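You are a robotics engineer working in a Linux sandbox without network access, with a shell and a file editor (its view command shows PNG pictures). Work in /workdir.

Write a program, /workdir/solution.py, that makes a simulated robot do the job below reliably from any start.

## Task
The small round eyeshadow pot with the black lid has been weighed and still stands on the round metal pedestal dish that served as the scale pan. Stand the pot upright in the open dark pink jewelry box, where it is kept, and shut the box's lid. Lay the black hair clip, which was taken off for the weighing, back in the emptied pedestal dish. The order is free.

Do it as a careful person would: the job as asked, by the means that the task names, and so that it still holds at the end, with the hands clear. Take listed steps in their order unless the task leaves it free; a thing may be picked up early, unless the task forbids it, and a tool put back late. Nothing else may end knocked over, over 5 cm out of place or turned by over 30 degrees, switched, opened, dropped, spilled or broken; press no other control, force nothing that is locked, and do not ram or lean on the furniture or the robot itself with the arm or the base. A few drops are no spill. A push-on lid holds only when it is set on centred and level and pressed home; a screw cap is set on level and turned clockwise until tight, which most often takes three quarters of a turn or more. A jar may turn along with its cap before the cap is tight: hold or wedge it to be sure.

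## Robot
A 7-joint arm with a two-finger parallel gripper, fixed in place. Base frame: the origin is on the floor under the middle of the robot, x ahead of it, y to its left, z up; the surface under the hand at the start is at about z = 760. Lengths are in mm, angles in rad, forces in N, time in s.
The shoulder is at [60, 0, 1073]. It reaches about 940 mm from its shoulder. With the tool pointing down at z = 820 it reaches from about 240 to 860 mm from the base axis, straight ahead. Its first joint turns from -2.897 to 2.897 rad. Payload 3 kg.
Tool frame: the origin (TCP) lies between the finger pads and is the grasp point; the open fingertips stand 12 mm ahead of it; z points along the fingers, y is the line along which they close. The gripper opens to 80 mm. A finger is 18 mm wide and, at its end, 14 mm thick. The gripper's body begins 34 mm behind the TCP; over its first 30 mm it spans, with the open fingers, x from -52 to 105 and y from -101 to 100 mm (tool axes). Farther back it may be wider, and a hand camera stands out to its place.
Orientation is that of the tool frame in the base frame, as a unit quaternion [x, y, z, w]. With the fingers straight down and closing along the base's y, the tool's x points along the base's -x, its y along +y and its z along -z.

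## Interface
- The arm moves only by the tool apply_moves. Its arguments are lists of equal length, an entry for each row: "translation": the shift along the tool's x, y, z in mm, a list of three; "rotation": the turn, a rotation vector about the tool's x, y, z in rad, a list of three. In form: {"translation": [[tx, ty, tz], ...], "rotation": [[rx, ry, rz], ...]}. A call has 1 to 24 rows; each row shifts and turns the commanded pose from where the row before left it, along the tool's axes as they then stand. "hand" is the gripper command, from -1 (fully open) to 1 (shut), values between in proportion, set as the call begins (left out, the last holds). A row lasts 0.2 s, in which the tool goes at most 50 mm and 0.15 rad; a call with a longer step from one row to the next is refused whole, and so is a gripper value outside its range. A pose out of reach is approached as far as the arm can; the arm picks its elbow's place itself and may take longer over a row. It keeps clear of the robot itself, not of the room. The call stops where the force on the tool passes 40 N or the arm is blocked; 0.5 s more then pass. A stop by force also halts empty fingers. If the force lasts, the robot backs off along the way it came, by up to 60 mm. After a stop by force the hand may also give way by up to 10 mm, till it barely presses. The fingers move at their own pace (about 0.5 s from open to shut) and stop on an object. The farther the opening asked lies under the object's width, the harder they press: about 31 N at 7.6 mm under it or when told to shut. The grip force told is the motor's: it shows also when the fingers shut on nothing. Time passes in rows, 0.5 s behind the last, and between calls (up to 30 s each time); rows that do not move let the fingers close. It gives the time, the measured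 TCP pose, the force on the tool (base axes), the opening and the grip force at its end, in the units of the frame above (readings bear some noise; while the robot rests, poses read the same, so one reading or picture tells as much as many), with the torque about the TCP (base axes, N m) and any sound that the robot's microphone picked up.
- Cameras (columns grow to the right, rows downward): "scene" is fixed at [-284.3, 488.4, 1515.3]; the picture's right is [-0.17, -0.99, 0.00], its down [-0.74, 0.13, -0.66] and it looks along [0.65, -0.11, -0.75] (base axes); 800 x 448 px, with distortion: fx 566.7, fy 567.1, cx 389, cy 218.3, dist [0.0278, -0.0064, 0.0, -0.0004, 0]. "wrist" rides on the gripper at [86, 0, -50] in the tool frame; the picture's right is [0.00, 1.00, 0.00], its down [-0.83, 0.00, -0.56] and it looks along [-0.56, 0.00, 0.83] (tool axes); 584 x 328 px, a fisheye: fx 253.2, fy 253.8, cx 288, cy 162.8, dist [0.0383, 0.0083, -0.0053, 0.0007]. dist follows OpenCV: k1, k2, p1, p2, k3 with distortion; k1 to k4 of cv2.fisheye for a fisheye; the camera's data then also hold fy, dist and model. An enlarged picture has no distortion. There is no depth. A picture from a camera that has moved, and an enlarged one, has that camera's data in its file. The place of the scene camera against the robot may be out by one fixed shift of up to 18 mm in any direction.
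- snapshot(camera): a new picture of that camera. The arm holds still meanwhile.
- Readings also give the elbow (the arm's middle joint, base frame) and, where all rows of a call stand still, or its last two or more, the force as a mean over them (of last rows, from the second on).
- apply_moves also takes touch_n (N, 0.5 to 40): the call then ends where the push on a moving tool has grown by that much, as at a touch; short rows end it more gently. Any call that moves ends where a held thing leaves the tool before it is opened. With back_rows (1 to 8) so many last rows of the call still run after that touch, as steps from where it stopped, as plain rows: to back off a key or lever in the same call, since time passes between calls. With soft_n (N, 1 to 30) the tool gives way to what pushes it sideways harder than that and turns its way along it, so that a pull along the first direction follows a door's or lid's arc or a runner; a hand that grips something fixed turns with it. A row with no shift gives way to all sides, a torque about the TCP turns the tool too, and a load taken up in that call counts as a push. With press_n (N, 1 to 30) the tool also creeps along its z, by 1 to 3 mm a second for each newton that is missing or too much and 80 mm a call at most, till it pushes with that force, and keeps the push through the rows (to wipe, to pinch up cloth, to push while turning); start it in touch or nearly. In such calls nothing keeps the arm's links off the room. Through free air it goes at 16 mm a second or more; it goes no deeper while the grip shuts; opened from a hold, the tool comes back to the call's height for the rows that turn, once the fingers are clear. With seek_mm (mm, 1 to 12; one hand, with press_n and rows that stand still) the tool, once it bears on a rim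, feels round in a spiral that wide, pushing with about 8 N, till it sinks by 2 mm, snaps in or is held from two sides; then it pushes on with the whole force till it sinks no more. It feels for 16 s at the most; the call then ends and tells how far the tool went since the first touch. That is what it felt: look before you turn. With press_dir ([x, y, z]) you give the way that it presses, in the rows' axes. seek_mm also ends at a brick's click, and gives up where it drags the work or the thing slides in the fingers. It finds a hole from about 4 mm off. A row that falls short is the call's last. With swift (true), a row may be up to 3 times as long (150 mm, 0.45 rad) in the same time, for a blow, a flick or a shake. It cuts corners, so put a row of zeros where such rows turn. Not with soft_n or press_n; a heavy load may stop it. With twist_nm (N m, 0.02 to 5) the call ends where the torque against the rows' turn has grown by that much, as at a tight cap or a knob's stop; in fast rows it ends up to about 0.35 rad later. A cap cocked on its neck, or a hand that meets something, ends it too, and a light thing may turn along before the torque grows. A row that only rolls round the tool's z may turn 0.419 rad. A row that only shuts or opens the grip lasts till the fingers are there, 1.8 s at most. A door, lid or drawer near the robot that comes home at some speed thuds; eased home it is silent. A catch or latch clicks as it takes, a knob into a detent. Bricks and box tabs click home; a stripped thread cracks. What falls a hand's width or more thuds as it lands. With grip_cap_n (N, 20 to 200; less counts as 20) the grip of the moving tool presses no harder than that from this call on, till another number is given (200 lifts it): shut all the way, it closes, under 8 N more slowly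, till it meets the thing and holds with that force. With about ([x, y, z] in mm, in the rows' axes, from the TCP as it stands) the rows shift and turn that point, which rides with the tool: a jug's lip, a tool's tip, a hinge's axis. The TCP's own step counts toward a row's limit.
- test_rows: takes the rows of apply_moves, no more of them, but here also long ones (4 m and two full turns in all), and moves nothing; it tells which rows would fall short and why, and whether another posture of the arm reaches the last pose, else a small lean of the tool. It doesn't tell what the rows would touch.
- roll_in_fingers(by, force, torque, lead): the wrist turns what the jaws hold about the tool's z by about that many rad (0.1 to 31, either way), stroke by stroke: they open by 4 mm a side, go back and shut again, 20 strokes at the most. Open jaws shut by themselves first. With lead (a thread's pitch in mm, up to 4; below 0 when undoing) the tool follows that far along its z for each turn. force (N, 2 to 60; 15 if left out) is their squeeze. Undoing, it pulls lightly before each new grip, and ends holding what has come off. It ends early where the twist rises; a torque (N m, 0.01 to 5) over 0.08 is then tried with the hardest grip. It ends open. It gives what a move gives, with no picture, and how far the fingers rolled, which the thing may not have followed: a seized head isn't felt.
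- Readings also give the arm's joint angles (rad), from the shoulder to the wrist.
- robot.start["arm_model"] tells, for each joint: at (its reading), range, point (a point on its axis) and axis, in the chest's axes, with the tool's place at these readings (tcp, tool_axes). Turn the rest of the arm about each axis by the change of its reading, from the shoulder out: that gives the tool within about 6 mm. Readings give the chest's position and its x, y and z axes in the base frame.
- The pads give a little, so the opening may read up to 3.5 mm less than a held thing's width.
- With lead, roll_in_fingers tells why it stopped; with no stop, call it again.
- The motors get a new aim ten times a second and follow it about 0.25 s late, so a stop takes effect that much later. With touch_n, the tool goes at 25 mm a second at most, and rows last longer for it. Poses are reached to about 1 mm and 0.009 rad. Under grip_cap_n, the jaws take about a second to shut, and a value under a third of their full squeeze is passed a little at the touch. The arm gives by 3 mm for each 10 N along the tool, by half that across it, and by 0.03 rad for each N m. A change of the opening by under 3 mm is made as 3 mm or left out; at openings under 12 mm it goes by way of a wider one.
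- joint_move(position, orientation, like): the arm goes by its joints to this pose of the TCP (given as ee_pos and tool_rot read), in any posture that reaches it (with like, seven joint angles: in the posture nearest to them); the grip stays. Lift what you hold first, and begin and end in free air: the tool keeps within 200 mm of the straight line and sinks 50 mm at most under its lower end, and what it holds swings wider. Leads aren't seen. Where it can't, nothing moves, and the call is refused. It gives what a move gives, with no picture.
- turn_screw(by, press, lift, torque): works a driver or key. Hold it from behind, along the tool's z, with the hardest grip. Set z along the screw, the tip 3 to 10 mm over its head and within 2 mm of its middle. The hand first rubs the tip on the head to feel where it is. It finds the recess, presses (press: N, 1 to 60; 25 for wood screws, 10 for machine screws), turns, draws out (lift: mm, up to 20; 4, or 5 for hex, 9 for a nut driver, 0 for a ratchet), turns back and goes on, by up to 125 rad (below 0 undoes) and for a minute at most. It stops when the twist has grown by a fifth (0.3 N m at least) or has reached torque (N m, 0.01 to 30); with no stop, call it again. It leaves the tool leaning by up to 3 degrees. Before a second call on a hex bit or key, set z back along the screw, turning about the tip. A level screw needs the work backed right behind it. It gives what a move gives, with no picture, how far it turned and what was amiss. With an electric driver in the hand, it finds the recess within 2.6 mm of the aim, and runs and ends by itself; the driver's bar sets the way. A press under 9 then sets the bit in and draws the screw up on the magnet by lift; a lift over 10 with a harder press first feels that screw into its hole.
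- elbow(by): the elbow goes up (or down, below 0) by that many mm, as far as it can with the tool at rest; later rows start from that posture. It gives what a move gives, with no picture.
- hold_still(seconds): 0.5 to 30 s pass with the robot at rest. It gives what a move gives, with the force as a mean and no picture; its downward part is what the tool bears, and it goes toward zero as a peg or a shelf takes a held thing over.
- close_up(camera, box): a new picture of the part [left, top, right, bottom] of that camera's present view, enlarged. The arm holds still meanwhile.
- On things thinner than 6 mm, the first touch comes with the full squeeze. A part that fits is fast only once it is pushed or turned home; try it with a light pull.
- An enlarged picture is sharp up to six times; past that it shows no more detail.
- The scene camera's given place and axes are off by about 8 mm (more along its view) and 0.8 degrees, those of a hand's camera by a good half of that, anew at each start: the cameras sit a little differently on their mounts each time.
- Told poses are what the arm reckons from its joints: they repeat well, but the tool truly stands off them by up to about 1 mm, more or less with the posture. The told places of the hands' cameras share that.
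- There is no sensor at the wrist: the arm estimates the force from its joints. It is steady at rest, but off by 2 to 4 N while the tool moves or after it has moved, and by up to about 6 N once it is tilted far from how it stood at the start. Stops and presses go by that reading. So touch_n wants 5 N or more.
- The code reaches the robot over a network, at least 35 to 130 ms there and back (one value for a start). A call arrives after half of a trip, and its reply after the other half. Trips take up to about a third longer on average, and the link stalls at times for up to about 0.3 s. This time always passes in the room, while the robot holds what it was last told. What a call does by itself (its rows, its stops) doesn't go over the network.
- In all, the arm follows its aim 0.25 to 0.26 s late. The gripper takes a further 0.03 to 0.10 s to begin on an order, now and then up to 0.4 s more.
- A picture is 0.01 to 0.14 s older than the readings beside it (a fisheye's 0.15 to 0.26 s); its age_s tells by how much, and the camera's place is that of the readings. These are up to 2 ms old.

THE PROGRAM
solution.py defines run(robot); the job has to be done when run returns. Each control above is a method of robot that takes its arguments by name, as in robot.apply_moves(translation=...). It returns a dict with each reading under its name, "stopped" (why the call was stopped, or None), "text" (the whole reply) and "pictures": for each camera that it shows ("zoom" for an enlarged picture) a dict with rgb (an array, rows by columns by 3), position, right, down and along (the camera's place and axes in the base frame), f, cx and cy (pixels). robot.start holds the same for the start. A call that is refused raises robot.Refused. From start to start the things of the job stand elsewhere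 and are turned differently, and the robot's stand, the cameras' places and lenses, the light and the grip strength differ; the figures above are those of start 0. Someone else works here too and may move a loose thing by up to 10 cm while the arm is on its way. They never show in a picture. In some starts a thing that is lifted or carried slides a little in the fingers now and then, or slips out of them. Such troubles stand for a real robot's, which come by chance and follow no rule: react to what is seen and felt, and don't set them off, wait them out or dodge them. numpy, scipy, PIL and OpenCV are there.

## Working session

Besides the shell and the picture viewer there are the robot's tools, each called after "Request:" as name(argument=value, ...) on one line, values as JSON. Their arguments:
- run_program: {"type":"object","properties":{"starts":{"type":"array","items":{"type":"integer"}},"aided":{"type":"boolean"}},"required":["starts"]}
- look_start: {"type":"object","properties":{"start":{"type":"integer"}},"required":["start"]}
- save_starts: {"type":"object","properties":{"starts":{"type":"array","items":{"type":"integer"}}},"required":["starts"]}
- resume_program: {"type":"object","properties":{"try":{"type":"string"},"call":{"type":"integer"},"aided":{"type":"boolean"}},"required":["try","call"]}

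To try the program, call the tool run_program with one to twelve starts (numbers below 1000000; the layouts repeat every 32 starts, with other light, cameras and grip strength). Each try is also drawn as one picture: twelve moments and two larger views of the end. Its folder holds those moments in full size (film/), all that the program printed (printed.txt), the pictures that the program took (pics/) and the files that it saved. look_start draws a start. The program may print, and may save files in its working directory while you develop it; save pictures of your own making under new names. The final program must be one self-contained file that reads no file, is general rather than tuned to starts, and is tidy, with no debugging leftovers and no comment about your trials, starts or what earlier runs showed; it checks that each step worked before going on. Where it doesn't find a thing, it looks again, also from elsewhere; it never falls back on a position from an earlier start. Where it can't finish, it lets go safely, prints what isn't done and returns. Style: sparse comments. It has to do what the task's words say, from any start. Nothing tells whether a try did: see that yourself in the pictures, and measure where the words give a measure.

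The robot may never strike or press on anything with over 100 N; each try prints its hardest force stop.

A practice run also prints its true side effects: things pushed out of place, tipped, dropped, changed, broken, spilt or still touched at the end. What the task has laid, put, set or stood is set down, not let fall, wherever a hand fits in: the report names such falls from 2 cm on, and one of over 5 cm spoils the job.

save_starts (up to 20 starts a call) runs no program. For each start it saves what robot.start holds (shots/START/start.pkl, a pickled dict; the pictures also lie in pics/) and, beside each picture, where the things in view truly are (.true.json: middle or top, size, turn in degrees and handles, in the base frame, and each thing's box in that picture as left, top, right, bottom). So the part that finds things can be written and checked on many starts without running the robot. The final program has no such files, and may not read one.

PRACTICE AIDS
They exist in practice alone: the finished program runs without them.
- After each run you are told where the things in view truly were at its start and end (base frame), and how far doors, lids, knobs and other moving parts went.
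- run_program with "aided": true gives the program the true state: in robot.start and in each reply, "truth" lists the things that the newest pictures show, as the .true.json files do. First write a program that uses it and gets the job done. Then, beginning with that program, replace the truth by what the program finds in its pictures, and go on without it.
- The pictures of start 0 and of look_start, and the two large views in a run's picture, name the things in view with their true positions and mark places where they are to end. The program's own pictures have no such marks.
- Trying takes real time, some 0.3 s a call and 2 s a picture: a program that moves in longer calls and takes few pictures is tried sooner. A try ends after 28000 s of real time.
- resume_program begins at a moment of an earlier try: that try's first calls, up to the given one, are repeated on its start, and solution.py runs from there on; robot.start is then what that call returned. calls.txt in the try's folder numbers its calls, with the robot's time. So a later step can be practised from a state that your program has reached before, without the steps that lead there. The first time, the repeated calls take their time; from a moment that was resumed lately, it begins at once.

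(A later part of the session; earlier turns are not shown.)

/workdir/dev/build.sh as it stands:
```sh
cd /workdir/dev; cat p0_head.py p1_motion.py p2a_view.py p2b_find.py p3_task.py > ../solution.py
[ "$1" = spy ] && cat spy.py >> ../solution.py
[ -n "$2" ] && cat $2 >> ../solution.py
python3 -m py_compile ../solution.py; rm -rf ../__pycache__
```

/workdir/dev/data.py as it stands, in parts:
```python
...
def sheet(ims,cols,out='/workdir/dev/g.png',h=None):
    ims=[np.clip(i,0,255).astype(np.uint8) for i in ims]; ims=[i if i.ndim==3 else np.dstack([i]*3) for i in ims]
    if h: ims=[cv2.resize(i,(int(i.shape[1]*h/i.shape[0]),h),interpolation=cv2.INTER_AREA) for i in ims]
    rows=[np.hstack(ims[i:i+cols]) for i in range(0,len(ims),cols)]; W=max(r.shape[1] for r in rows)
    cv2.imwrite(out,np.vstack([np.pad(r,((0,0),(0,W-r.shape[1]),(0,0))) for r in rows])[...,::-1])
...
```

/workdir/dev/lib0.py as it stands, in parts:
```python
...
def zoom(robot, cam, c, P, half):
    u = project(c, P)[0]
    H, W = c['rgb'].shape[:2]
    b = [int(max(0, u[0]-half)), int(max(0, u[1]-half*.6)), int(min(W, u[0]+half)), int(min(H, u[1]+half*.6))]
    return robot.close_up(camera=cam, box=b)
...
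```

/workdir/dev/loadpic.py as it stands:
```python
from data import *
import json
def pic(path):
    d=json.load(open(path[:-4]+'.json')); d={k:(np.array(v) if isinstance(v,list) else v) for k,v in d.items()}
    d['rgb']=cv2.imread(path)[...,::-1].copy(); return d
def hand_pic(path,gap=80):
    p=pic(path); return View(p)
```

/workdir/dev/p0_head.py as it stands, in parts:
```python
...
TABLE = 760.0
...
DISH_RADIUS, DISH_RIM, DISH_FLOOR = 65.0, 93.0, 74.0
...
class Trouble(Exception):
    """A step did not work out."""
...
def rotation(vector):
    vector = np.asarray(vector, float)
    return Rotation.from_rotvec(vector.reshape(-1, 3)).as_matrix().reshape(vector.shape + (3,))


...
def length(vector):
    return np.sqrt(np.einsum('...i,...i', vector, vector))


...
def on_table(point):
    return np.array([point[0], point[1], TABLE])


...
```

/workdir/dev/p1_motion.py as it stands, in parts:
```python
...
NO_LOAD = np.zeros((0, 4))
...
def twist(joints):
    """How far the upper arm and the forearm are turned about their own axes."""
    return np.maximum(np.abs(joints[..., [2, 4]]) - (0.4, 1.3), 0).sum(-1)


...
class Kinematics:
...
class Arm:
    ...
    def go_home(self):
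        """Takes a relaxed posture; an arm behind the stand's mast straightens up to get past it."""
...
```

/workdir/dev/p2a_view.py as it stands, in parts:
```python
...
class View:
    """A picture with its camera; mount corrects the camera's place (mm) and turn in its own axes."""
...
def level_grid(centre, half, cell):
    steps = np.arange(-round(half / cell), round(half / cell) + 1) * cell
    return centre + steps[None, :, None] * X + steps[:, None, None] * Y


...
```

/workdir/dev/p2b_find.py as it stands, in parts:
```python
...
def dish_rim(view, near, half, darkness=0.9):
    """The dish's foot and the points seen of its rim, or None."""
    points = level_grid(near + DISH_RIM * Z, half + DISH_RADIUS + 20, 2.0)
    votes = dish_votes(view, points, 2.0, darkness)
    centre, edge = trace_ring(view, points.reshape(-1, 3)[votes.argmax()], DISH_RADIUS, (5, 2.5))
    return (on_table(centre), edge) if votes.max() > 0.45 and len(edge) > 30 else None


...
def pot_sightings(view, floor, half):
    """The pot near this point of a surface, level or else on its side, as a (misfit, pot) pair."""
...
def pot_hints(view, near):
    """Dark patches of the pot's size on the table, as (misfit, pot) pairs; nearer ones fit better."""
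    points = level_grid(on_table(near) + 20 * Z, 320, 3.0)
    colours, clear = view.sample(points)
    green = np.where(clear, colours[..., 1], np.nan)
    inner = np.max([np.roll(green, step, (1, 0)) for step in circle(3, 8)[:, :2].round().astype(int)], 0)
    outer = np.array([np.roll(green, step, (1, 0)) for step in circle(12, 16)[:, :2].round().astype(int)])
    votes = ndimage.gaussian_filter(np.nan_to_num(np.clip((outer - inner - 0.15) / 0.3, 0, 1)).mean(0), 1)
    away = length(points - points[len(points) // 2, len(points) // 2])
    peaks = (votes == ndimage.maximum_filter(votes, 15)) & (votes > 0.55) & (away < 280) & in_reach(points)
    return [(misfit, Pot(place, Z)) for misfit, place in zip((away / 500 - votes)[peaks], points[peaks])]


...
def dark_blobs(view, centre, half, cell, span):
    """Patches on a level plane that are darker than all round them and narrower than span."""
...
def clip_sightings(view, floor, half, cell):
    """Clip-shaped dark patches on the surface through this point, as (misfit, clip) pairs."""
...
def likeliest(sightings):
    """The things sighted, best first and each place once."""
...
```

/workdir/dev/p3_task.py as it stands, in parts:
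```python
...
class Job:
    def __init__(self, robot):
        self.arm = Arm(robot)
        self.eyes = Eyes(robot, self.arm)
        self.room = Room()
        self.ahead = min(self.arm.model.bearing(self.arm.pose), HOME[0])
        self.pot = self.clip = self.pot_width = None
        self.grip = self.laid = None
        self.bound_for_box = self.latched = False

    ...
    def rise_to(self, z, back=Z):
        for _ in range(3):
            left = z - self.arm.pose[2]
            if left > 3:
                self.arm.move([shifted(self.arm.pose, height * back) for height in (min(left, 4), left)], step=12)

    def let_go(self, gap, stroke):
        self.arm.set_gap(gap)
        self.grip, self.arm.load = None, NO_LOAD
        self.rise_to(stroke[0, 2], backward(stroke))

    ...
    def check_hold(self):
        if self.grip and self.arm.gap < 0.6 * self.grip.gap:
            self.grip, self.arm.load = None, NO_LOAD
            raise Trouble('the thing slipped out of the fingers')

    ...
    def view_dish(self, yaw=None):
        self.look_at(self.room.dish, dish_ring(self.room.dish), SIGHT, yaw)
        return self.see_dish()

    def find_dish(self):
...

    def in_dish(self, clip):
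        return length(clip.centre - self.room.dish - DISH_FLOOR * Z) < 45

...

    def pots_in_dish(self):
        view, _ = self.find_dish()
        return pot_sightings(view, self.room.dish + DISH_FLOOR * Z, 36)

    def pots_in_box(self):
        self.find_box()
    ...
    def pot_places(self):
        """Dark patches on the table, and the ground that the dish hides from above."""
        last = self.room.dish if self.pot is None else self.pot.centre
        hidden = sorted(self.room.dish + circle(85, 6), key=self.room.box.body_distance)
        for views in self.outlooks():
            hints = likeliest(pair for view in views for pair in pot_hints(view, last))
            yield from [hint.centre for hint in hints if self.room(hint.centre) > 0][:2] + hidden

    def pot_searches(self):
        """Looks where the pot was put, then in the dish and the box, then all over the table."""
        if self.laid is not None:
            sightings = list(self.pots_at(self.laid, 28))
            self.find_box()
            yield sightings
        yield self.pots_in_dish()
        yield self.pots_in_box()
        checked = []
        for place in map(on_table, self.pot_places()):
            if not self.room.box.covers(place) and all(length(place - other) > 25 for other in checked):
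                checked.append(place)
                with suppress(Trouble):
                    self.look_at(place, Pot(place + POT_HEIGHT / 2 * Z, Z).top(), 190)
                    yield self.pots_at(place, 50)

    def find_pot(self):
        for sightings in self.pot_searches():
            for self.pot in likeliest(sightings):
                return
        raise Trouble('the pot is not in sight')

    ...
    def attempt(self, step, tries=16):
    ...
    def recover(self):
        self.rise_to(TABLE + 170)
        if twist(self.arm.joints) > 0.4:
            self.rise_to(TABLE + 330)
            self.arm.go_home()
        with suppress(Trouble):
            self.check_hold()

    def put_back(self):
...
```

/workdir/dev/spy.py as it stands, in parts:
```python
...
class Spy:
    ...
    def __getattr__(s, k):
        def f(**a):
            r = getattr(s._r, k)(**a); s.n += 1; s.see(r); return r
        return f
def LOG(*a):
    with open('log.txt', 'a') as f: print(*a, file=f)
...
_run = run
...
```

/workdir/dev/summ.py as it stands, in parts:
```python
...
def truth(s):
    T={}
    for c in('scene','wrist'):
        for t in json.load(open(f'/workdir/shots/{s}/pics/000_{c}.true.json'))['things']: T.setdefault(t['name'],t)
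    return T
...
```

```bash
cd /workdir/dev; cp p3_task.py bak6_p3.py; python3 - <<'E'
s=open('p3_task.py').read()
def rep(a,b):
    global s
    assert s.count(a)==1,a; s=s.replace(a,b)
rep("self.grip = self.laid = None\n","self.grip = self.laid = self.last_place = None\n")
rep('''            self.grip, self.arm.load = None, NO_LOAD
            raise Trouble('the thing slipped''','''            self.grip, self.arm.load, self.last_place = None, NO_LOAD, self.arm.position
            raise Trouble('the thing slipped''')
rep('''    def pots_in_dish(self):
        view, _ = self.find_dish()
        return pot_sightings(view, self.room.dish + DISH_FLOOR * Z, 36)

''','')
rep('''    def in_dish(self, clip):''','''    def dish_views(self):
        """Pictures of the dish from two sides, since a glint may hide what lies in it."""
        yield self.find_dish()[0]
        yield self.view_dish(self.arm.pose[3] + 1.6)[0]

    def in_dish(self, clip):''')
rep('''        last = self.room.dish if self.pot is None else self.pot.centre
''','''        last = self.room.dish if self.last_place is None else self.last_place
''')
rep('''        yield self.pots_in_dish()
''','''        for view in self.dish_views():
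            yield pot_sightings(view, self.room.dish + DISH_FLOOR * Z, 36)
''')
rep('''            for self.pot in likeliest(sightings):
                return
''','''            for pot in likeliest(sightings):
                self.pot, self.last_place = pot, pot.centre
                return
''')
rep('''            view, _ = self.find_dish()
            yield from likeliest(pair for pair in clip_sightings(view, self.room.dish + DISH_FLOOR * Z, 70, 0.6)
                                 if self.in_dish(pair[1]))
''','''            for view in self.dish_views():
                sightings = clip_sightings(view, self.room.dish + DISH_FLOOR * Z, 70, 0.6)
                yield from filter(self.in_dish, likeliest(sightings))
''')
rep('''        self.rise_to(TABLE + 170)
        if twist(self.arm.joints) > 0.4:
            self.rise_to(TABLE + 330)
            self.arm.go_home()
        with suppress(Trouble):
            self.check_hold()
''','''        self.rise_to(TABLE + 170)
        with suppress(Trouble):
            self.check_hold()
        if twist(self.arm.joints) > 0.4:
            self.rise_to(TABLE + 330)
            self.arm.go_home()
''')
# keep the filter ahead of the thinning, so that a patch of the dish's wall cannot displace the clip
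rep('''                yield from filter(self.in_dish, likeliest(sightings))
''','''                yield from likeliest(pair for pair in sightings if self.in_dish(pair[1]))
''')
open('p3_task.py','w').write(s)
s=open('p2b_find.py').read()
rep("level_grid(on_table(near) + 20 * Z, 320, 3.0)","level_grid(on_table(near) + 20 * Z, 360, 3.0)")
rep("(away < 280)","(away < 320)")
open('p2b_find.py','w').write(s)
E
bash build.sh spy; cat x_drop2.py; cat x_stage2.py
```

```text
def true_pot(j):
    T = SPY.T; p = T['eyeshadow pot']; c = np.array(p['centre'], float); l = np.array(T['eyeshadow pot lid']['centre'], float)
    t = np.radians(p['tilt']); d = (l - c) * [1, 1, 0]
    up = np.cos(t) * Z + np.sin(t) * d / max(length(d), 1e-6)
    if abs(up[2]) > .98: up = np.sign(up[2]) * Z
    return Pot(c + 2 * up, up)
def refresh(j):
    SPY.T.pop('eyeshadow pot', None); SPY.T.pop('eyeshadow pot lid', None)
    for _ in range(3):
        j.find_dish()
        if 'eyeshadow pot' in SPY.T and 'eyeshadow pot lid' in SPY.T: break
        j.eyes.wide(); j.eyes.scene()
        if 'eyeshadow pot' in SPY.T and 'eyeshadow pot lid' in SPY.T: break
        j.arm.shunned.append(j.arm.goal)
    j.arm.shunned = []
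    j.pot = true_pot(j); LOG('TRUE', SPY.T['eyeshadow pot']['tilt'], j.pot, 'r', length((j.pot.centre - j.room.dish)[:2]).round())
def keep(j, tag, view):
    pickle.dump(dict(pics=[view.picture], T=dict(SPY.T), pos=j.arm.position, axes=j.arm.axes, gap=j.arm.gap, load=j.arm.load, mount=j.eyes.mount, pot=(j.pot.centre, j.pot.up), dish=j.room.dish), open(f'd{tag}.pkl', 'wb'))
def photos(j, k):
    c = j.pot.centre; a = j.arm.model.bearing(c)
    if c[2] > 830:
        for i, yaw in enumerate((-1.2, 0.2, 1.6)): keep(j, f'{k}_dish{i}', j.view_dish(a + yaw)[0])
    else:
        keep(j, f'{k}_wide', j.eyes.wide()); keep(j, f'{k}_scene', j.eyes.scene())
        for i, yaw in enumerate((-0.8, 0.8)):
            j.look_at(c, j.pot.top(), 190, a + yaw); keep(j, f'{k}_table{i}', j.eyes.close(c, 55))
Eyes.hand_view = _hv
def run(robot):
    global SPY
    SPY = Spy(robot); j = Job(SPY); j.survey(); arm = j.arm; g = np.random.default_rng(int(arm.joints[0] * 1e4) % 1000 + 7)
    j.see_pot = lambda: keep(j, f'{SPY.n:03d}_near', j.eyes.close(j.pot.centre, 55))
    refresh(j)
    for k in range(7):
      try:
        for _ in range(4):
            j.take_pot()
            if j.bound_for_box: break
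            j.right_pot(); refresh(j)
        ang = np.arctan2(*(j.room.box.foot - j.room.dish)[1::-1]) + g.uniform(-.8, .8); r = g.uniform(70, 110)
        start = np.r_[j.room.dish[:2], TABLE + DISH_FLOOR + 26 + g.uniform(35, 65), arm.pose[3:]]
        if arm.position[2] < 850: arm.approach(j.room, Task(shifted(start, 20 * Z)[None, None], np.zeros(1), [j.room], PALM, 0, 1))
        arm.move([shifted(start, (r - 25) * heading(ang))])
        arm.move([shifted(arm.pose, 60 * heading(ang)), ], step=20, hand=-.6); arm.set_gap(64)
        j.grip, arm.load = None, NO_LOAD; SPY.hold_still(seconds=2); LOG('DROP', k, r)
      except Trouble as e:
        LOG('TROUBLE', e); j.rise_to(TABLE + 170); arm.set_gap(64); j.grip, arm.load = None, NO_LOAD
      refresh(j); photos(j, k)
def tell(j, name):
    t = SPY.T.get(name)
    if t: LOG('TRUE', name, t['centre'], t.get('tilt'), t.get('yaw'), 'r', length(np.array(t['centre'][:2]) - j.room.dish[:2]).round())
def run(robot):
    global SPY
    SPY = Spy(robot); j = Job(SPY); j.attempt(j.survey); g = np.random.default_rng(int(j.arm.joints[0] * 1e4) % 1000 + 11); arm = j.arm
    with suppress(Trouble):
        j.find_pot(); j.take_pot(); held = j.grip.thing
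        arm.approach(j.room, pot_setting(j.room, held, upright_pitch(held.up) + np.radians([0, -6, 6])))
        arm.set_gap(60); j.grip, arm.load = None, NO_LOAD; j.rise_to(TABLE + 200); j.find_box()
    tell(j, 'eyeshadow pot'); LOG('STAGED pot')
    stowed = j.attempt(j.stow_pot, 3); shut = stowed and j.attempt(j.shut_lid)
    for k in range(3):
        j.laid = None
        with suppress(Trouble):
            j.find_clip(); j.take_clip(); arm.approach(j.room, clip_laying(arm, j.room, j.grip))
            arm.move([shifted(arm.pose, np.r_[g.normal(0, 8, 2), 0])])
            arm.set_gap(36); j.grip, arm.load = None, NO_LOAD; j.rise_to(TABLE + 200); j.find_dish()
        tell(j, 'hair clip'); LOG('STAGED clip')
        laid = j.attempt(j.lay_clip, 5); print(stowed, shut, laid)
    j.rise_to(TABLE + 220)
```

Request:
run_program(starts=[319])

```text
start 319: the program ran to its end; ended at 144 s after 74 calls; force stops 0; side effects: none; picture: runs/047_start319/film.png
truly, at the start (base frame, mm): eyeshadow pot middle [479.0, 426.0, 844.0], turned -45.0 degrees; case top [250.0, 742.0, 765.0], turned 36.0 degrees; jewelry box lid middle [199.0, 812.0, 910.0], turned to 100.0 degrees (shut 0.0, open 100.0); hair clip middle [400.0, 537.0, 764.0], turned -57.0 degrees; clip stand top [479.0, 426.0, 834.0], turned -45.0 degrees
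truly, at the end (base frame, mm): hair clip middle [478.0, 429.0, 838.0], turned -42.0 degrees; clip stand top [479.0, 426.0, 834.0], turned -45.0 degrees; black hair clip arm middle [478.0, 429.0, 840.0], turned to -0.0 degrees (shut 0.0, open 24.0); pedestal dish middle [479.0, 426.0, 807.0], turned -45.0 degrees; mirror head middle [774.0, 610.0, 1088.0], turned to -0.0 degrees (shut 0.0, open 180.0); bangle middle [543.0, 673.0, 765.0], turned -45.0 degrees; mirror light knob middle [730.0, 559.0, 790.0], turned to 0.0 degrees (shut 0.0, open 120.0); paper tissue middle [766.0, 460.0, 762.0], its own corners [[679.0, 464.0, 762.0], [723.0, 382.0, 760.0], [856.0, 452.0, 760.0], [808.0, 539.0, 760.0]], 100% lying open; swatch card middle [760.0, 322.0, 760.0], turned -39.0 degrees; makeup mirror middle [774.0, 610.0, 929.0], turned -45.0 degrees
truly, parts that move: jewelry box lid turns from 0 (shut) to 100 (open) degrees: 100 at the start, -0 to 100 on the way, -0 at the end; black hair clip arm turns from 0 (shut) to 24 (open) degrees: -0 at the start, -0 to -0 on the way, -0 at the end; mirror head turns from 0 (shut) to 180 (open) degrees: -0 at the start, -0 to -0 on the way, -0 at the end; mirror light knob turns from 0 (shut) to 120 (open) degrees: 0 at the start, 0 to 0 on the way, 0 at the end; gold hair clip arm turns from 0 (shut) to 24 (open) degrees: -0 at the start, -0 to -0 on the way, -0 at the end; palette lid turns from 0 (shut) to 135 (open) degrees: -0 at the start, -0 to -0 on the way, -0 at the end
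```

```bash
cd /workdir/dev; cat > mk_resume.py <<'E'
import pickle,sys
s=pickle.load(open(f'/workdir/shots/{int(sys.argv[1])%32}/start.pkl','rb'))
m={k:s[k] for k in ('arm_model','chest position','ee_pos','tool_rot')}
import json,numpy as np
m=json.loads(json.dumps(m,default=lambda a:np.asarray(a).tolist()))
open('x_resume.py','w').write(f'''
def run(robot):
    global SPY
    M = {m!r}
    SPY = Spy(robot); SPY.start = {{**robot.start, 'arm_model': M['arm_model'], 'pictures': robot.snapshot(camera='wrist')['pictures']}}
    j = Job(SPY); j.arm.model = Kinematics(M); j.last_place = j.arm.position; j.rise_to(TABLE + 300)
    print(j.attempt(j.survey, 5), j.attempt(j.stow_pot, 6) and j.attempt(j.shut_lid) and j.attempt(j.lay_clip)); j.rise_to(TABLE + 220)
''')
E
python3 mk_resume.py 319; bash build.sh spy x_resume.py
```

```text
(no output)
```

Request:
resume_program(try="046_start319", call=28)

```text
start 319: the program ran to its end; ended at 225 s after 87 calls; force stops 0; side effects: none; picture: runs/048_start319/film.png
truly, at the start (base frame, mm): eyeshadow pot middle [479.0, 426.0, 844.0], turned -45.0 degrees; case top [250.0, 742.0, 765.0], turned 36.0 degrees; jewelry box lid middle [199.0, 812.0, 910.0], turned to 100.0 degrees (shut 0.0, open 100.0); hair clip middle [400.0, 537.0, 764.0], turned -57.0 degrees; clip stand top [479.0, 426.0, 834.0], turned -45.0 degrees
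truly, at the end (base frame, mm): jewelry box lid middle [250.0, 742.0, 854.0], turned to -0.0 degrees (shut 0.0, open 100.0); hair clip middle [476.0, 427.0, 838.0], turned 3.0 degrees; clip stand top [479.0, 426.0, 834.0], turned -45.0 degrees; black hair clip arm middle [476.0, 427.0, 840.0], turned to -0.0 degrees (shut 0.0, open 24.0); pedestal dish middle [479.0, 426.0, 807.0], turned -45.0 degrees; mirror head middle [774.0, 610.0, 1088.0], turned to -0.0 degrees (shut 0.0, open 180.0); bangle middle [543.0, 673.0, 765.0], turned -45.0 degrees; mirror light knob middle [730.0, 559.0, 790.0], turned to 0.0 degrees (shut 0.0, open 120.0); paper tissue middle [766.0, 460.0, 762.0], its own corners [[679.0, 464.0, 762.0], [723.0, 382.0, 760.0], [856.0, 452.0, 760.0], [808.0, 539.0, 760.0]], 100% lying open; swatch card middle [760.0, 322.0, 760.0], turned -39.0 degrees; makeup mirror middle [774.0, 610.0, 929.0], turned -45.0 degrees
truly, parts that move: jewelry box lid turns from 0 (shut) to 100 (open) degrees: 100 at the start, -0 to 100 on the way, -0 at the end; black hair clip arm turns from 0 (shut) to 24 (open) degrees: -0 at the start, -0 to -0 on the way, -0 at the end; mirror head turns from 0 (shut) to 180 (open) degrees: -0 at the start, -0 to -0 on the way, -0 at the end; mirror light knob turns from 0 (shut) to 120 (open) degrees: 0 at the start, 0 to 0 on the way, 0 at the end; palette lid turns from 0 (shut) to 135 (open) degrees: -0 at the start, -0 to -0 on the way, -0 at the end; gold hair clip arm turns from 0 (shut) to 24 (open) degrees: -0 at the start, -0 to -0 on the way, -0 at the end
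True True
```

```bash
cd /workdir; grep -v 'see_dish\|box_from\|check_box' $(ls -d runs/048*)/log.txt | cut -c1-170 | head -30
```

```text
[17 t82] survey [478.1 425.6] [-3.6 -1.5  1.7] [ 0.1 -0.   0. ]
[28 t100] find_pot Pot(centre=array([287. , 654.2, 772.5]), up=array([0., 0., 1.]))
[31 t106] see_pot TROUBLE the pot is not where it was
[33 t113] lower short 1.4 at [286.9 654.8 787.4] [-49.9  11.4 -13.6] gap 59.2 f [-1.2, 1.2, -2.4]
[34 t119] close_on 45.5 z 787.2
[40 t136] lower short -0.2 at [231.7 703.2 796.9] [125.9 -10.4  14.6] gap 45.5 f [-0.6, 0.6, -1.5]
[42 t140] stow_pot False
[45 t144] find_pot Pot(centre=array([226.3, 703.5, 777.5]), up=array([0., 0., 1.]))
[45 t144] stow_pot True
[53 t165] shut_lid False
call 60 stopped in row 9: the force on the tool changed by as much as was asked; the commanded pose now lies on the ro
[60 t177] lower short 4.8 at [277.8 703.4 878.8] [66.9  0.  -0. ] gap 0.0 f [-0.4, 0.6, 0.8]
call 63 heard: click
[65 t183] shut_lid True
[69 t186] see_clip [399.2 538.3 763.5] 123
[72 t192] see_clip [400.3 537.4 763.5] 123
call 74 stopped in row 15: the force on the tool changed by as much as was asked; the commanded pose now lies on the r
[74 t201] lower short 0.3 at [401.2 537.4 772.3] [-57.   -0.1  -0.1] gap 36.0 f [-1.0, -0.2, -1.4]
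[75 t202] close_on 9.9 z 772.5
call 80 stopped in row 13: the force on the tool changed by as much as was asked; the commanded pose now lies on the r
[80 t214] lower short 0.1 at [477.9 426.8 846.6] [ 3.3  0.1 -0.2] gap 9.9 f [-0.1, 0.6, -0.2]
[82 t218] lay_clip False
[86 t224] lay_clip True
```

```bash
cd /workdir/dev; cat > t_c7.py <<'E'
from t_d6 import *
np.set_printoptions(precision=1,suppress=True); ims=[]; tot=0
for r in sorted(glob.glob('/workdir/runs/0[34]*_start*')):
    n=int(r.split('start')[1]); F=sorted(glob.glob(r+'/pics/*zoom.png'))
    if r[-12:-9] in('042','043','044','045','035','036','037') or not F or 'Not done' in open(r+'/printed.txt').read(): continue
    fl=np.array([*truth(n%32)['eyeshadow pot']['centre'][:2],834.])
    for f in F[-2:] if '048' in r else F[-1:]:
        v=View(pic(f)); s=dish_rim(v,on_table(fl),25,.4)
        if s is None: continue
        fl=s[0]+74*Z; S=[m for m,c in clip_sightings(v,fl,70,.6) if length(c.centre-fl)<45]; tot+=1
        if min(S,default=9)>1.0:
            print(f[14:],np.round(S,1),[(round(b.long),round(b.wide),round(b.fill,2),round(float(b.contrast),1)) for b in dark_blobs(v,fl+3.5*Z,70,.6,30) if length(b.centre-fl)<30]); ims.append(v.rgb)
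print(tot); sheet(ims[-8:],4,h=220)
E
python3 t_c7.py
```

```text
048_start319/pics/138_zoom.png [] [(37, 11, np.float64(0.85), 1.2), (37, 11, np.float64(0.81), 1.2)]
61
```

View /workdir/dev/g.png

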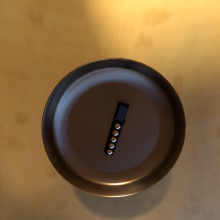

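```bash
cd /workdir/dev; cat > x_slip.py <<'E'
def slipping(robot):
    real = robot.apply_moves; g = np.random.default_rng(int(abs(robot.start['joint angles'][0]) * 1e4 + abs(robot.start['ee_pos'][0]) * 10)); st = dict(gap=80, hand=-1, pot=0, clip=0)
    def moves(translation, rotation, **k):
        st['hand'] = k.get('hand', st['hand']); what = 'pot' if st['gap'] > 38 else 'clip'
        far = np.cumsum(length(np.array(translation)[:, :2]))
        if st['hand'] == 1 and 5 < st['gap'] < 50 and not k and far[-1] > 100 and st[what] < 1:
            st[what] += 1; n = max(1, int(np.searchsorted(far, g.uniform(0.25, 0.8 if what == 'pot' else 0.95) * far[-1])))
            real(translation=translation[:n], rotation=rotation[:n])
            real(translation=translation[n:n + 2], rotation=rotation[n:n + 2], hand=1 - (st['gap'] + 14) / 40)
            r = real(translation=[[0, 0, 0]] * 3, rotation=[[0, 0, 0]] * 3, hand=1); LOG('STAGED', what, r['ee_pos'])
            r = {**r, 'stopped': 'staged'}
        else: r = real(translation=translation, rotation=rotation, **k)
        st['gap'] = r['finger_gap']; return r
    return moves
def run(robot):
    global SPY
    SPY = Spy(robot); SPY.apply_moves = slipping(type('R', (), dict(start=robot.start, apply_moves=staticmethod(SPY.__getattr__('apply_moves')))))
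    old = Job.attempt; Job.attempt = lambda self, step, tries=7: old(self, step, tries)
    _run(SPY)
E
bash build.sh spy x_slip.py
```

```text
(no output)
```

Request:
run_program(starts=[0,3,6,14,19,20,24,26], aided=true)

```text
start 0: the program ran to its end; ended at 283 s after 147 calls; force stops 0; side effects: none; picture: runs/049_start0/film.png
truly, at the start (base frame, mm): eyeshadow pot middle [426.0, 408.0, 844.0], turned -45.0 degrees; case top [195.0, 546.0, 765.0], turned 68.0 degrees; jewelry box lid middle [115.0, 578.0, 910.0], turned to 100.0 degrees (shut 0.0, open 100.0); hair clip middle [319.0, 291.0, 764.0], turned -162.0 degrees; clip stand top [426.0, 408.0, 834.0], turned -45.0 degrees; eyeshadow pot lid middle [426.0, 408.0, 854.0], turned -45.0 degrees; pedestal dish middle [426.0, 408.0, 807.0], turned -45.0 degrees; black hair clip arm middle [319.0, 291.0, 766.0], turned to -0.0 degrees (shut 0.0, open 24.0); jewelry box middle [198.0, 545.0, 802.0], turned 68.0 degrees; mirror head middle [703.0, 610.0, 1088.0], turned to -0.0 degrees (shut 0.0, open 180.0)
truly, at the end (base frame, mm): jewelry box lid middle [195.0, 546.0, 854.0], turned to -0.0 degrees (shut 0.0, open 100.0); hair clip middle [424.0, 408.0, 838.0], turned 179.0 degrees; clip stand top [426.0, 408.0, 834.0], turned -45.0 degrees; black hair clip arm middle [424.0, 408.0, 840.0], turned to -0.0 degrees (shut 0.0, open 24.0); pedestal dish middle [426.0, 408.0, 807.0], turned -45.0 degrees; mirror head middle [703.0, 610.0, 1088.0], turned to -0.0 degrees (shut 0.0, open 180.0); jewelry box middle [198.0, 545.0, 802.0], turned 68.0 degrees; mirror light knob middle [660.0, 560.0, 790.0], turned to 0.0 degrees (shut 0.0, open 120.0); bangle middle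 [490.0, 656.0, 765.0], turned -45.0 degrees; paper tissue middle [696.0, 460.0, 762.0], its own corners [[608.0, 465.0, 762.0], [652.0, 382.0, 760.0], [785.0, 452.0, 760.0], [737.0, 539.0, 760.0]], 100% lying open; swatch card middle [689.0, 322.0, 760.0], turned -39.0 degrees; makeup mirror middle [703.0, 610.0, 929.0], turned -45.0 degrees
truly, parts that move: jewelry box lid turns from 0 (shut) to 100 (open) degrees: 100 at the start, -0 to 100 on the way, -0 at the end; black hair clip arm turns from 0 (shut) to 24 (open) degrees: -0 at the start, -0 to -0 on the way, -0 at the end; mirror head turns from 0 (shut) to 180 (open) degrees: -0 at the start, -0 to -0 on the way, -0 at the end; mirror light knob turns from 0 (shut) to 120 (open) degrees: 0 at the start, 0 to 0 on the way, 0 at the end; palette lid turns from 0 (shut) to 135 (open) degrees: -0 at the start, -0 to -0 on the way, -0 at the end
stow_pot: the arm stopped on its way (staged)
lay_clip: the fingers did not get hold of the thing
lay_clip: the arm stopped on its way (staged)

start 3: the program ran to its end; ended at 165 s after 96 calls; force stops 0; side effects: cream pot tipped; cream pot was dropped, not set down; picture: runs/049_start3/film.png
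truly, at the start (base frame, mm): eyeshadow pot middle [496.0, 409.0, 844.0], turned -45.0 degrees; jewelry box lid middle [413.0, 446.0, 910.0], turned to 100.0 degrees (shut 0.0, open 100.0); hair clip middle [129.0, 544.0, 764.0], turned 4.0 degrees; clip stand top [496.0, 409.0, 834.0], turned -45.0 degrees
truly, at the end (base frame, mm): eyeshadow pot middle [371.0, 575.0, 787.0], turned -148.0 degrees; case top [359.0, 513.0, 765.0], turned -141.0 degrees; jewelry box lid middle [413.0, 446.0, 910.0], turned to 99.8 degrees (shut 0.0, open 100.0); hair clip middle [129.0, 544.0, 764.0], turned 4.0 degrees; clip stand top [496.0, 409.0, 834.0], turned -45.0 degrees; jewelry box middle [357.0, 515.0, 802.0], turned -141.0 degrees; eyeshadow pot lid middle [366.0, 583.0, 787.0], turned -148.0 degrees; pedestal dish middle [496.0, 409.0, 807.0], turned -45.0 degrees; mirror head middle [774.0, 610.0, 1088.0], turned to -0.0 degrees (shut 0.0, open 180.0); bangle middle [559.0, 657.0, 765.0], turned -45.0 degrees; mirror light knob middle [730.0, 559.0, 790.0], turned to 0.0 degrees (shut 0.0, open 120.0); black hair clip arm middle [129.0, 544.0, 766.0], turned to -0.0 degrees (shut 0.0, open 24.0)
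truly, parts that move: jewelry box lid turns from 0 (shut) to 100 (open) degrees: 100 at the start, 99.8 to 100 on the way, 99.8 at the end; black hair clip arm turns from 0 (shut) to 24 (open) degrees: -0 at the start, -0 to -0 on the way, -0 at the end; mirror head turns from 0 (shut) to 180 (open) degrees: -0 at the start, -0 to -0 on the way, -0 at the end; mirror light knob turns from 0 (shut) to 120 (open) degrees: 0 at the start, 0 to 0 on the way, 0 at the end; gold hair clip arm turns from 0 (shut) to 24 (open) degrees: -0 at the start, -0 to -0 on the way, -0 at the end
stow_pot: the arm stopped on its way (staged)
stow_pot: there is no clear way for the hand
stow_pot: there is no clear way for the hand
stow_pot: there is no clear way for the hand
stow_pot: there is no clear way for the hand
stow_pot: there is no clear way for the hand
stow_pot: there is no clear way for the hand
Not done: the pot is not in the box.
Not done: the box's lid is not shut.
Not done: the clip is not in the dish.

start 6: the program ran to its end; ended at 210 s after 98 calls; force stops 0; side effects: hair clip was dropped, not set down; hair clip was let fall 6 cm into its place; picture: runs/049_start6/film.png
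truly, at the start (base frame, mm): eyeshadow pot middle [415.0, 472.0, 844.0], turned -45.0 degrees; case top [52.0, 639.0, 765.0], turned 179.0 degrees; jewelry box lid middle [50.0, 552.0, 910.0], turned to 100.0 degrees (shut 0.0, open 100.0); hair clip middle [315.0, 529.0, 764.0], turned 22.0 degrees; clip stand top [415.0, 472.0, 834.0], turned -45.0 degrees; jewelry box middle [52.0, 642.0, 802.0], turned 179.0 degrees
truly, at the end (base frame, mm): jewelry box lid middle [52.0, 639.0, 854.0], turned to -0.0 degrees (shut 0.0, open 100.0); hair clip middle [392.0, 481.0, 839.0], turned 82.0 degrees; clip stand top [415.0, 472.0, 834.0], turned -45.0 degrees; black hair clip arm middle [392.0, 480.0, 836.0], turned to -0.0 degrees (shut 0.0, open 24.0); pedestal dish middle [415.0, 472.0, 807.0], turned -45.0 degrees; bangle middle [479.0, 719.0, 765.0], turned -45.0 degrees; mirror head middle [738.0, 574.0, 1088.0], turned to -0.0 degrees (shut 0.0, open 180.0); mirror light knob middle [695.0, 524.0, 790.0], turned to 0.0 degrees (shut 0.0, open 120.0); makeup mirror middle [738.0, 574.0, 929.0], turned -45.0 degrees; paper tissue middle [731.0, 425.0, 762.0], its own corners [[644.0, 429.0, 762.0], [688.0, 346.0, 760.0], [820.0, 416.0, 760.0], [772.0, 503.0, 760.0]], 100% lying open; jewelry box middle [52.0, 642.0, 802.0], turned 179.0 degrees
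truly, parts that move: jewelry box lid turns from 0 (shut) to 100 (open) degrees: 100 at the start, -0 to 100 on the way, -0 at the end; black hair clip arm turns from 0 (shut) to 24 (open) degrees: -0 at the start, -0 to -0 on the way, -0 at the end; mirror head turns from 0 (shut) to 180 (open) degrees: -0 at the start, -0 to -0 on the way, -0 at the end; mirror light knob turns from 0 (shut) to 120 (open) degrees: 0 at the start, 0 to 0 on the way, 0 at the end
stow_pot: the arm stopped on its way (staged)
lay_clip: the arm stopped on its way (staged)
The clip fell into the dish, too near its wall to be taken again.

start 14: the program ran to its end; ended at 318 s after 160 calls; force stops 0; side effects: hair clip was dropped, not set down; hair clip was let fall 7 cm into its place; picture: runs/049_start14/film.png
truly, at the start (base frame, mm): eyeshadow pot middle [385.0, 378.0, 844.0], turned -45.0 degrees; case top [179.0, 680.0, 765.0], turned -40.0 degrees; jewelry box lid middle [235.0, 747.0, 910.0], turned to 100.0 degrees (shut 0.0, open 100.0); hair clip middle [227.0, 513.0, 764.0], turned -88.0 degrees; clip stand top [385.0, 378.0, 834.0], turned -45.0 degrees
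truly, at the end (base frame, mm): jewelry box lid middle [179.0, 680.0, 854.0], turned to -0.0 degrees (shut 0.0, open 100.0); hair clip middle [361.0, 404.0, 838.0], turned -137.0 degrees; clip stand top [385.0, 378.0, 834.0], turned -45.0 degrees; black hair clip arm middle [361.0, 405.0, 840.0], turned to -0.0 degrees (shut 0.0, open 24.0); pedestal dish middle [385.0, 378.0, 807.0], turned -45.0 degrees; bangle middle [449.0, 626.0, 765.0], turned -45.0 degrees; mirror head middle [703.0, 539.0, 1088.0], turned to -0.0 degrees (shut 0.0, open 180.0); mirror light knob middle [660.0, 489.0, 790.0], turned to 0.0 degrees (shut 0.0, open 120.0); jewelry box middle [177.0, 678.0, 802.0], turned -40.0 degrees; paper tissue middle [696.0, 389.0, 762.0], its own corners [[608.0, 394.0, 762.0], [652.0, 311.0, 760.0], [785.0, 381.0, 760.0], [737.0, 468.0, 760.0]], 100% lying open; makeup mirror middle [703.0, 539.0, 929.0], turned -45.0 degrees; swatch card middle [689.0, 251.0, 760.0], turned -39.0 degrees
truly, parts that move: jewelry box lid turns from 0 (shut) to 100 (open) degrees: 100 at the start, -0 to 100 on the way, -0 at the end; black hair clip arm turns from 0 (shut) to 24 (open) degrees: -0 at the start, -0 to -0 on the way, -0 at the end; mirror head turns from 0 (shut) to 180 (open) degrees: -0 at the start, -0 to -0 on the way, -0 at the end; mirror light knob turns from 0 (shut) to 120 (open) degrees: 0 at the start, 0 to 0 on the way, 0 at the end; palette lid turns from 0 (shut) to 135 (open) degrees: -0 at the start, -0 to -0 on the way, -0 at the end; gold hair clip arm turns from 0 (shut) to 24 (open) degrees: -0 at the start, -0 to -0 on the way, -0 at the end; face powder compact lid turns from 0 (shut) to 130 (open) degrees: -0 at the start, -0 to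 -0 on the way, -0 at the end
stow_pot: the thing slipped out of the fingers
stow_pot: the arm stopped on its way (staged)
lay_clip: the fingers did not get hold of the thing
lay_clip: the arm stopped on its way (staged)
lay_clip: the clip is not in sight
The clip fell into the dish, too near its wall to be taken again.

start 19: the program ran to its end; ended at 301 s after 135 calls; force stops 0; side effects: hair clip was dropped, not set down; cream pot was dropped, not set down; picture: runs/049_start19/film.png
truly, at the start (base frame, mm): eyeshadow pot middle [512.0, 90.0, 844.0], turned -90.0 degrees; case top [470.0, 620.0, 765.0], turned 170.0 degrees; jewelry box lid middle [455.0, 535.0, 910.0], turned to 100.0 degrees (shut 0.0, open 100.0); hair clip middle [495.0, 322.0, 764.0], turned 109.0 degrees; clip stand top [512.0, 90.0, 834.0], turned -90.0 degrees
truly, at the end (base frame, mm): jewelry box lid middle [470.0, 620.0, 854.0], turned to -0.0 degrees (shut 0.0, open 100.0); hair clip middle [512.0, 89.0, 838.0], turned 30.0 degrees; clip stand top [512.0, 90.0, 834.0], turned -90.0 degrees; black hair clip arm middle [512.0, 89.0, 840.0], turned to -0.0 degrees (shut 0.0, open 24.0); pedestal dish middle [512.0, 90.0, 807.0], turned -90.0 degrees; bangle middle [732.0, 220.0, 765.0], turned -90.0 degrees; mirror head middle [878.0, -66.0, 1088.0], turned to -0.0 degrees (shut 0.0, open 180.0); mirror light knob middle [812.0, -71.0, 790.0], turned to 0.0 degrees (shut 0.0, open 120.0)
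truly, parts that move: jewelry box lid turns from 0 (shut) to 100 (open) degrees: 100 at the start, -0 to 100 on the way, -0 at the end; black hair clip arm turns from 0 (shut) to 24 (open) degrees: -0 at the start, -0 to -0 on the way, -0 at the end; mirror head turns from 0 (shut) to 180 (open) degrees: -0 at the start, -0 to -0 on the way, -0 at the end; mirror light knob turns from 0 (shut) to 120 (open) degrees: 0 at the start, 0 to 0 on the way, 0 at the end; gold hair clip arm turns from 0 (shut) to 24 (open) degrees: -0 at the start, -0 to -0 on the way, -0 at the end
stow_pot: the arm stopped on its way (staged)
lay_clip: the arm stopped on its way (staged)
lay_clip: the fingers did not get hold of the thing

start 20: the program ran to its end; ended at 267 s after 129 calls; force stops 0; side effects: none; picture: runs/049_start20/film.png
truly, at the start (base frame, mm): eyeshadow pot middle [590.0, 48.0, 844.0], turned -90.0 degrees; case top [585.0, 562.0, 765.0], turned 69.0 degrees; jewelry box lid middle [504.0, 594.0, 910.0], turned to 100.0 degrees (shut 0.0, open 100.0); hair clip middle [515.0, 311.0, 764.0], turned -22.0 degrees; clip stand top [590.0, 48.0, 834.0], turned -90.0 degrees; eyeshadow pot lid middle [590.0, 48.0, 854.0], turned -90.0 degrees; pedestal dish middle [590.0, 48.0, 807.0], turned -90.0 degrees
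truly, at the end (base frame, mm): jewelry box lid middle [585.0, 562.0, 854.0], turned to -0.0 degrees (shut 0.0, open 100.0); hair clip middle [590.0, 50.0, 838.0], turned -93.0 degrees; clip stand top [590.0, 48.0, 834.0], turned -90.0 degrees; black hair clip arm middle [590.0, 50.0, 840.0], turned to -0.0 degrees (shut 0.0, open 24.0); pedestal dish middle [590.0, 48.0, 807.0], turned -90.0 degrees; mirror head middle [928.0, -66.0, 1088.0], turned to -0.0 degrees (shut 0.0, open 180.0); bangle middle [810.0, 178.0, 765.0], turned -90.0 degrees; mirror light knob middle [862.0, -71.0, 790.0], turned to 0.0 degrees (shut 0.0, open 120.0); paper tissue middle [817.0, -167.0, 762.0], its own corners [[759.0, -102.0, 762.0], [731.0, -191.0, 760.0], [874.0, -236.0, 760.0], [902.0, -140.0, 760.0]], 100% lying open; makeup mirror middle [928.0, -66.0, 929.0], turned -90.0 degrees; swatch card middle [715.0, -260.0, 760.0], turned -84.0 degrees
truly, parts that move: jewelry box lid turns from 0 (shut) to 100 (open) degrees: 100 at the start, -0 to 100 on the way, -0 at the end; black hair clip arm turns from 0 (shut) to 24 (open) degrees: -0 at the start, -0 to -0 on the way, -0 at the end; mirror light knob turns from 0 (shut) to 120 (open) degrees: 0 at the start, 0 to 0 on the way, 0 at the end; mirror head turns from 0 (shut) to 180 (open) degrees: -0 at the start, -0 to -0 on the way, -0 at the end; palette lid turns from 0 (shut) to 135 (open) degrees: -0 at the start, -0 to -0 on the way, -0 at the end
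stow_pot: the arm stopped on its way (staged)
lay_clip: the arm stopped on its way (staged)
lay_clip: the arm stopped on its way (stopped in row 3: the held thing left the tool; the commanded pose is now the measured one)

start 24: the program ran to its end; ended at 205 s after 110 calls; force stops 0; side effects: cream pot was dropped, not set down; eyeshadow pot was let fall 8 cm into its place; picture: runs/049_start24/film.png
truly, at the start (base frame, mm): eyeshadow pot middle [630.0, -10.0, 844.0], turned -90.0 degrees; case top [611.0, 288.0, 765.0], turned -73.0 degrees; jewelry box lid middle [694.0, 313.0, 910.0], turned to 100.0 degrees (shut 0.0, open 100.0); hair clip middle [450.0, 43.0, 764.0], turned -2.0 degrees; clip stand top [630.0, -10.0, 834.0], turned -90.0 degrees
truly, at the end (base frame, mm): jewelry box lid middle [611.0, 288.0, 854.0], turned to -0.0 degrees (shut 0.0, open 100.0); hair clip middle [627.0, -12.0, 838.0], turned -144.0 degrees; clip stand top [630.0, -10.0, 834.0], turned -90.0 degrees; black hair clip arm middle [627.0, -11.0, 840.0], turned to -0.0 degrees (shut 0.0, open 24.0); pedestal dish middle [630.0, -10.0, 807.0], turned -90.0 degrees; mirror head middle [928.0, -166.0, 1088.0], turned to -0.0 degrees (shut 0.0, open 180.0); bangle middle [850.0, 120.0, 765.0], turned -90.0 degrees; mirror light knob middle [862.0, -171.0, 790.0], turned to 0.0 degrees (shut 0.0, open 120.0); jewelry box middle [608.0, 287.0, 802.0], turned -73.0 degrees; makeup mirror middle [928.0, -166.0, 929.0], turned -90.0 degrees; paper tissue middle [817.0, -267.0, 762.0], its own corners [[759.0, -202.0, 762.0], [731.0, -291.0, 760.0], [874.0, -336.0, 760.0], [902.0, -240.0, 760.0]], 100% lying open
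truly, parts that move: jewelry box lid turns from 0 (shut) to 100 (open) degrees: 100 at the start, -0 to 100 on the way, -0 at the end; black hair clip arm turns from 0 (shut) to 24 (open) degrees: -0 at the start, -0 to -0 on the way, -0 at the end; mirror head turns from 0 (shut) to 180 (open) degrees: -0 at the start, -0 to -0 on the way, -0 at the end; mirror light knob turns from 0 (shut) to 120 (open) degrees: 0 at the start, 0 to 0 on the way, 0 at the end; gold hair clip arm turns from 0 (shut) to 24 (open) degrees: -0 at the start, -0 to -0 on the way, -0 at the end
stow_pot: the arm stopped on its way (staged)
The pot fell into the box, too deep to be taken again; it may be upside down.
lay_clip: the fingers did not get hold of the thing
lay_clip: the arm stopped on its way (staged)

start 26: the program ran to its end; ended at 267 s after 130 calls; force stops 0; side effects: cream pot tipped; cream pot was dropped, not set down; picture: runs/049_start26/film.png
truly, at the start (base frame, mm): eyeshadow pot middle [590.0, -42.0, 844.0], turned -90.0 degrees; jewelry box lid middle [512.0, 401.0, 910.0], turned to 100.0 degrees (shut 0.0, open 100.0); hair clip middle [492.0, 277.0, 764.0], turned 30.0 degrees; clip stand top [590.0, -42.0, 834.0], turned -90.0 degrees; black hair clip arm middle [492.0, 277.0, 766.0], turned to -0.0 degrees (shut 0.0, open 24.0); jewelry box middle [599.0, 422.0, 802.0], turned 104.0 degrees
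truly, at the end (base frame, mm): jewelry box lid middle [596.0, 421.0, 854.0], turned to -0.0 degrees (shut 0.0, open 100.0); hair clip middle [588.0, -40.0, 838.0], turned 9.0 degrees; clip stand top [590.0, -42.0, 834.0], turned -90.0 degrees; black hair clip arm middle [588.0, -40.0, 840.0], turned to -0.0 degrees (shut 0.0, open 24.0); pedestal dish middle [590.0, -42.0, 807.0], turned -90.0 degrees; mirror head middle [928.0, -116.0, 1088.0], turned to -0.0 degrees (shut 0.0, open 180.0); bangle middle [810.0, 88.0, 765.0], turned -90.0 degrees; mirror light knob middle [862.0, -121.0, 790.0], turned to 0.0 degrees (shut 0.0, open 120.0); paper tissue middle [817.0, -217.0, 762.0], its own corners [[759.0, -152.0, 762.0], [731.0, -241.0, 760.0], [874.0, -286.0, 760.0], [902.0, -190.0, 760.0]], 100% lying open; swatch card middle [715.0, -310.0, 760.0], turned -84.0 degrees; makeup mirror middle [928.0, -116.0, 929.0], turned -90.0 degrees
truly, parts that move: jewelry box lid turns from 0 (shut) to 100 (open) degrees: 100 at the start, -0 to 100 on the way, -0 at the end; black hair clip arm turns from 0 (shut) to 24 (open) degrees: -0 at the start, -0 to -0 on the way, -0 at the end; mirror head turns from 0 (shut) to 180 (open) degrees: -0 at the start, -0 to -0 on the way, -0 at the end; mirror light knob turns from 0 (shut) to 120 (open) degrees: 0 at the start, 0 to 0 on the way, 0 at the end; palette lid turns from 0 (shut) to 135 (open) degrees: -0 at the start, -0 to -0 on the way, -0 at the end
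stow_pot: the arm stopped on its way (staged)
lay_clip: the arm stopped on its way (staged)
```

```bash
cd /workdir; ls dev; wc -l dev/p*.py; cat dev/build.sh; ls runs | tail -12
```

```text
aid.py
bak1_p2b.py
bak1_p3.py
bak2_p2b.py
bak3_p1.py
bak3_p2b.py
bak3_p3.py
bak4_p1.py
bak4_p3.py
bak5_p1.py
bak5_p2b.py
bak5_p3.py
bak6_p3.py
build.sh
build_aided.sh
d6.pkl
d7.pkl
data.py
g.png
g2.png
grid.py
handv.py
lg.sh
lib0.py
loadpic.py
m_scene_0.png
m_scene_16.png
m_scene_24.png
m_scene_8.png
m_wrist_0.png
m_wrist_16.png
mk_resume.py
mont.py
mounts.pkl
old_p3_task.py
p0_head.py
p1_motion.py
p2_truth.py
p2a_view.py
p2b_find.py
p3_task.py
plan.py
pot3.res
potsheet.py
potsheet2.py
showv.py
sim.py
spy.py
summ.py
t27.py
t27b.py
t_bg.py
t_box.py
t_box2.py
t_box3.py
t_box4.py
t_c7.py
t_cal.py
t_cal2.py
t_clip.py
t_clip2.py
t_col.py
t_d5.py
t_d6.py
t_d7.py
t_d8.py
t_d9.py
t_dish.py
t_fix.py
t_g.py
t_g2.py
t_g3.py
t_g4.py
t_g5.py
t_j.py
t_j2.py
t_lid.py
t_ly.py
t_map.py
t_mast.py
t_mir.py
t_p6.py
t_p7.py
t_place.py
t_pole.py
t_pole2.py
t_pole3.py
t_pot.py
t_pot2.py
t_pot3.py
t_pot4.py
t_pot5.py
t_shape.py
t_side.py
t_side2.py
t_sp.py
t_top.py
t_v.py
x_drop.py
x_drop2.py
x_flip.py
x_grip.py
x_home.py
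x_mast.py
x_resume.py
x_slip.py
x_spike.py
x_spike2.py
x_spike3.py
x_stage.py
x_stage2.py
x_text.py
  206 dev/p0_head.py
  309 dev/p1_motion.py
   54 dev/p2_truth.py
   83 dev/p2a_view.py
  350 dev/p2b_find.py
  620 dev/p3_task.py
    8 dev/plan.py
    9 dev/potsheet.py
   11 dev/potsheet2.py
 1650 total
cd /workdir/dev; cat p0_head.py p1_motion.py p2a_view.py p2b_find.py p3_task.py > ../solution.py
[ "$1" = spy ] && cat spy.py >> ../solution.py
[ -n "$2" ] && cat $2 >> ../solution.py
python3 -m py_compile ../solution.py; rm -rf ../__pycache__
046_start322
046_start323
047_start319
048_start319
049_start0
049_start14
049_start19
049_start20
049_start24
049_start26
049_start3
049_start6
```

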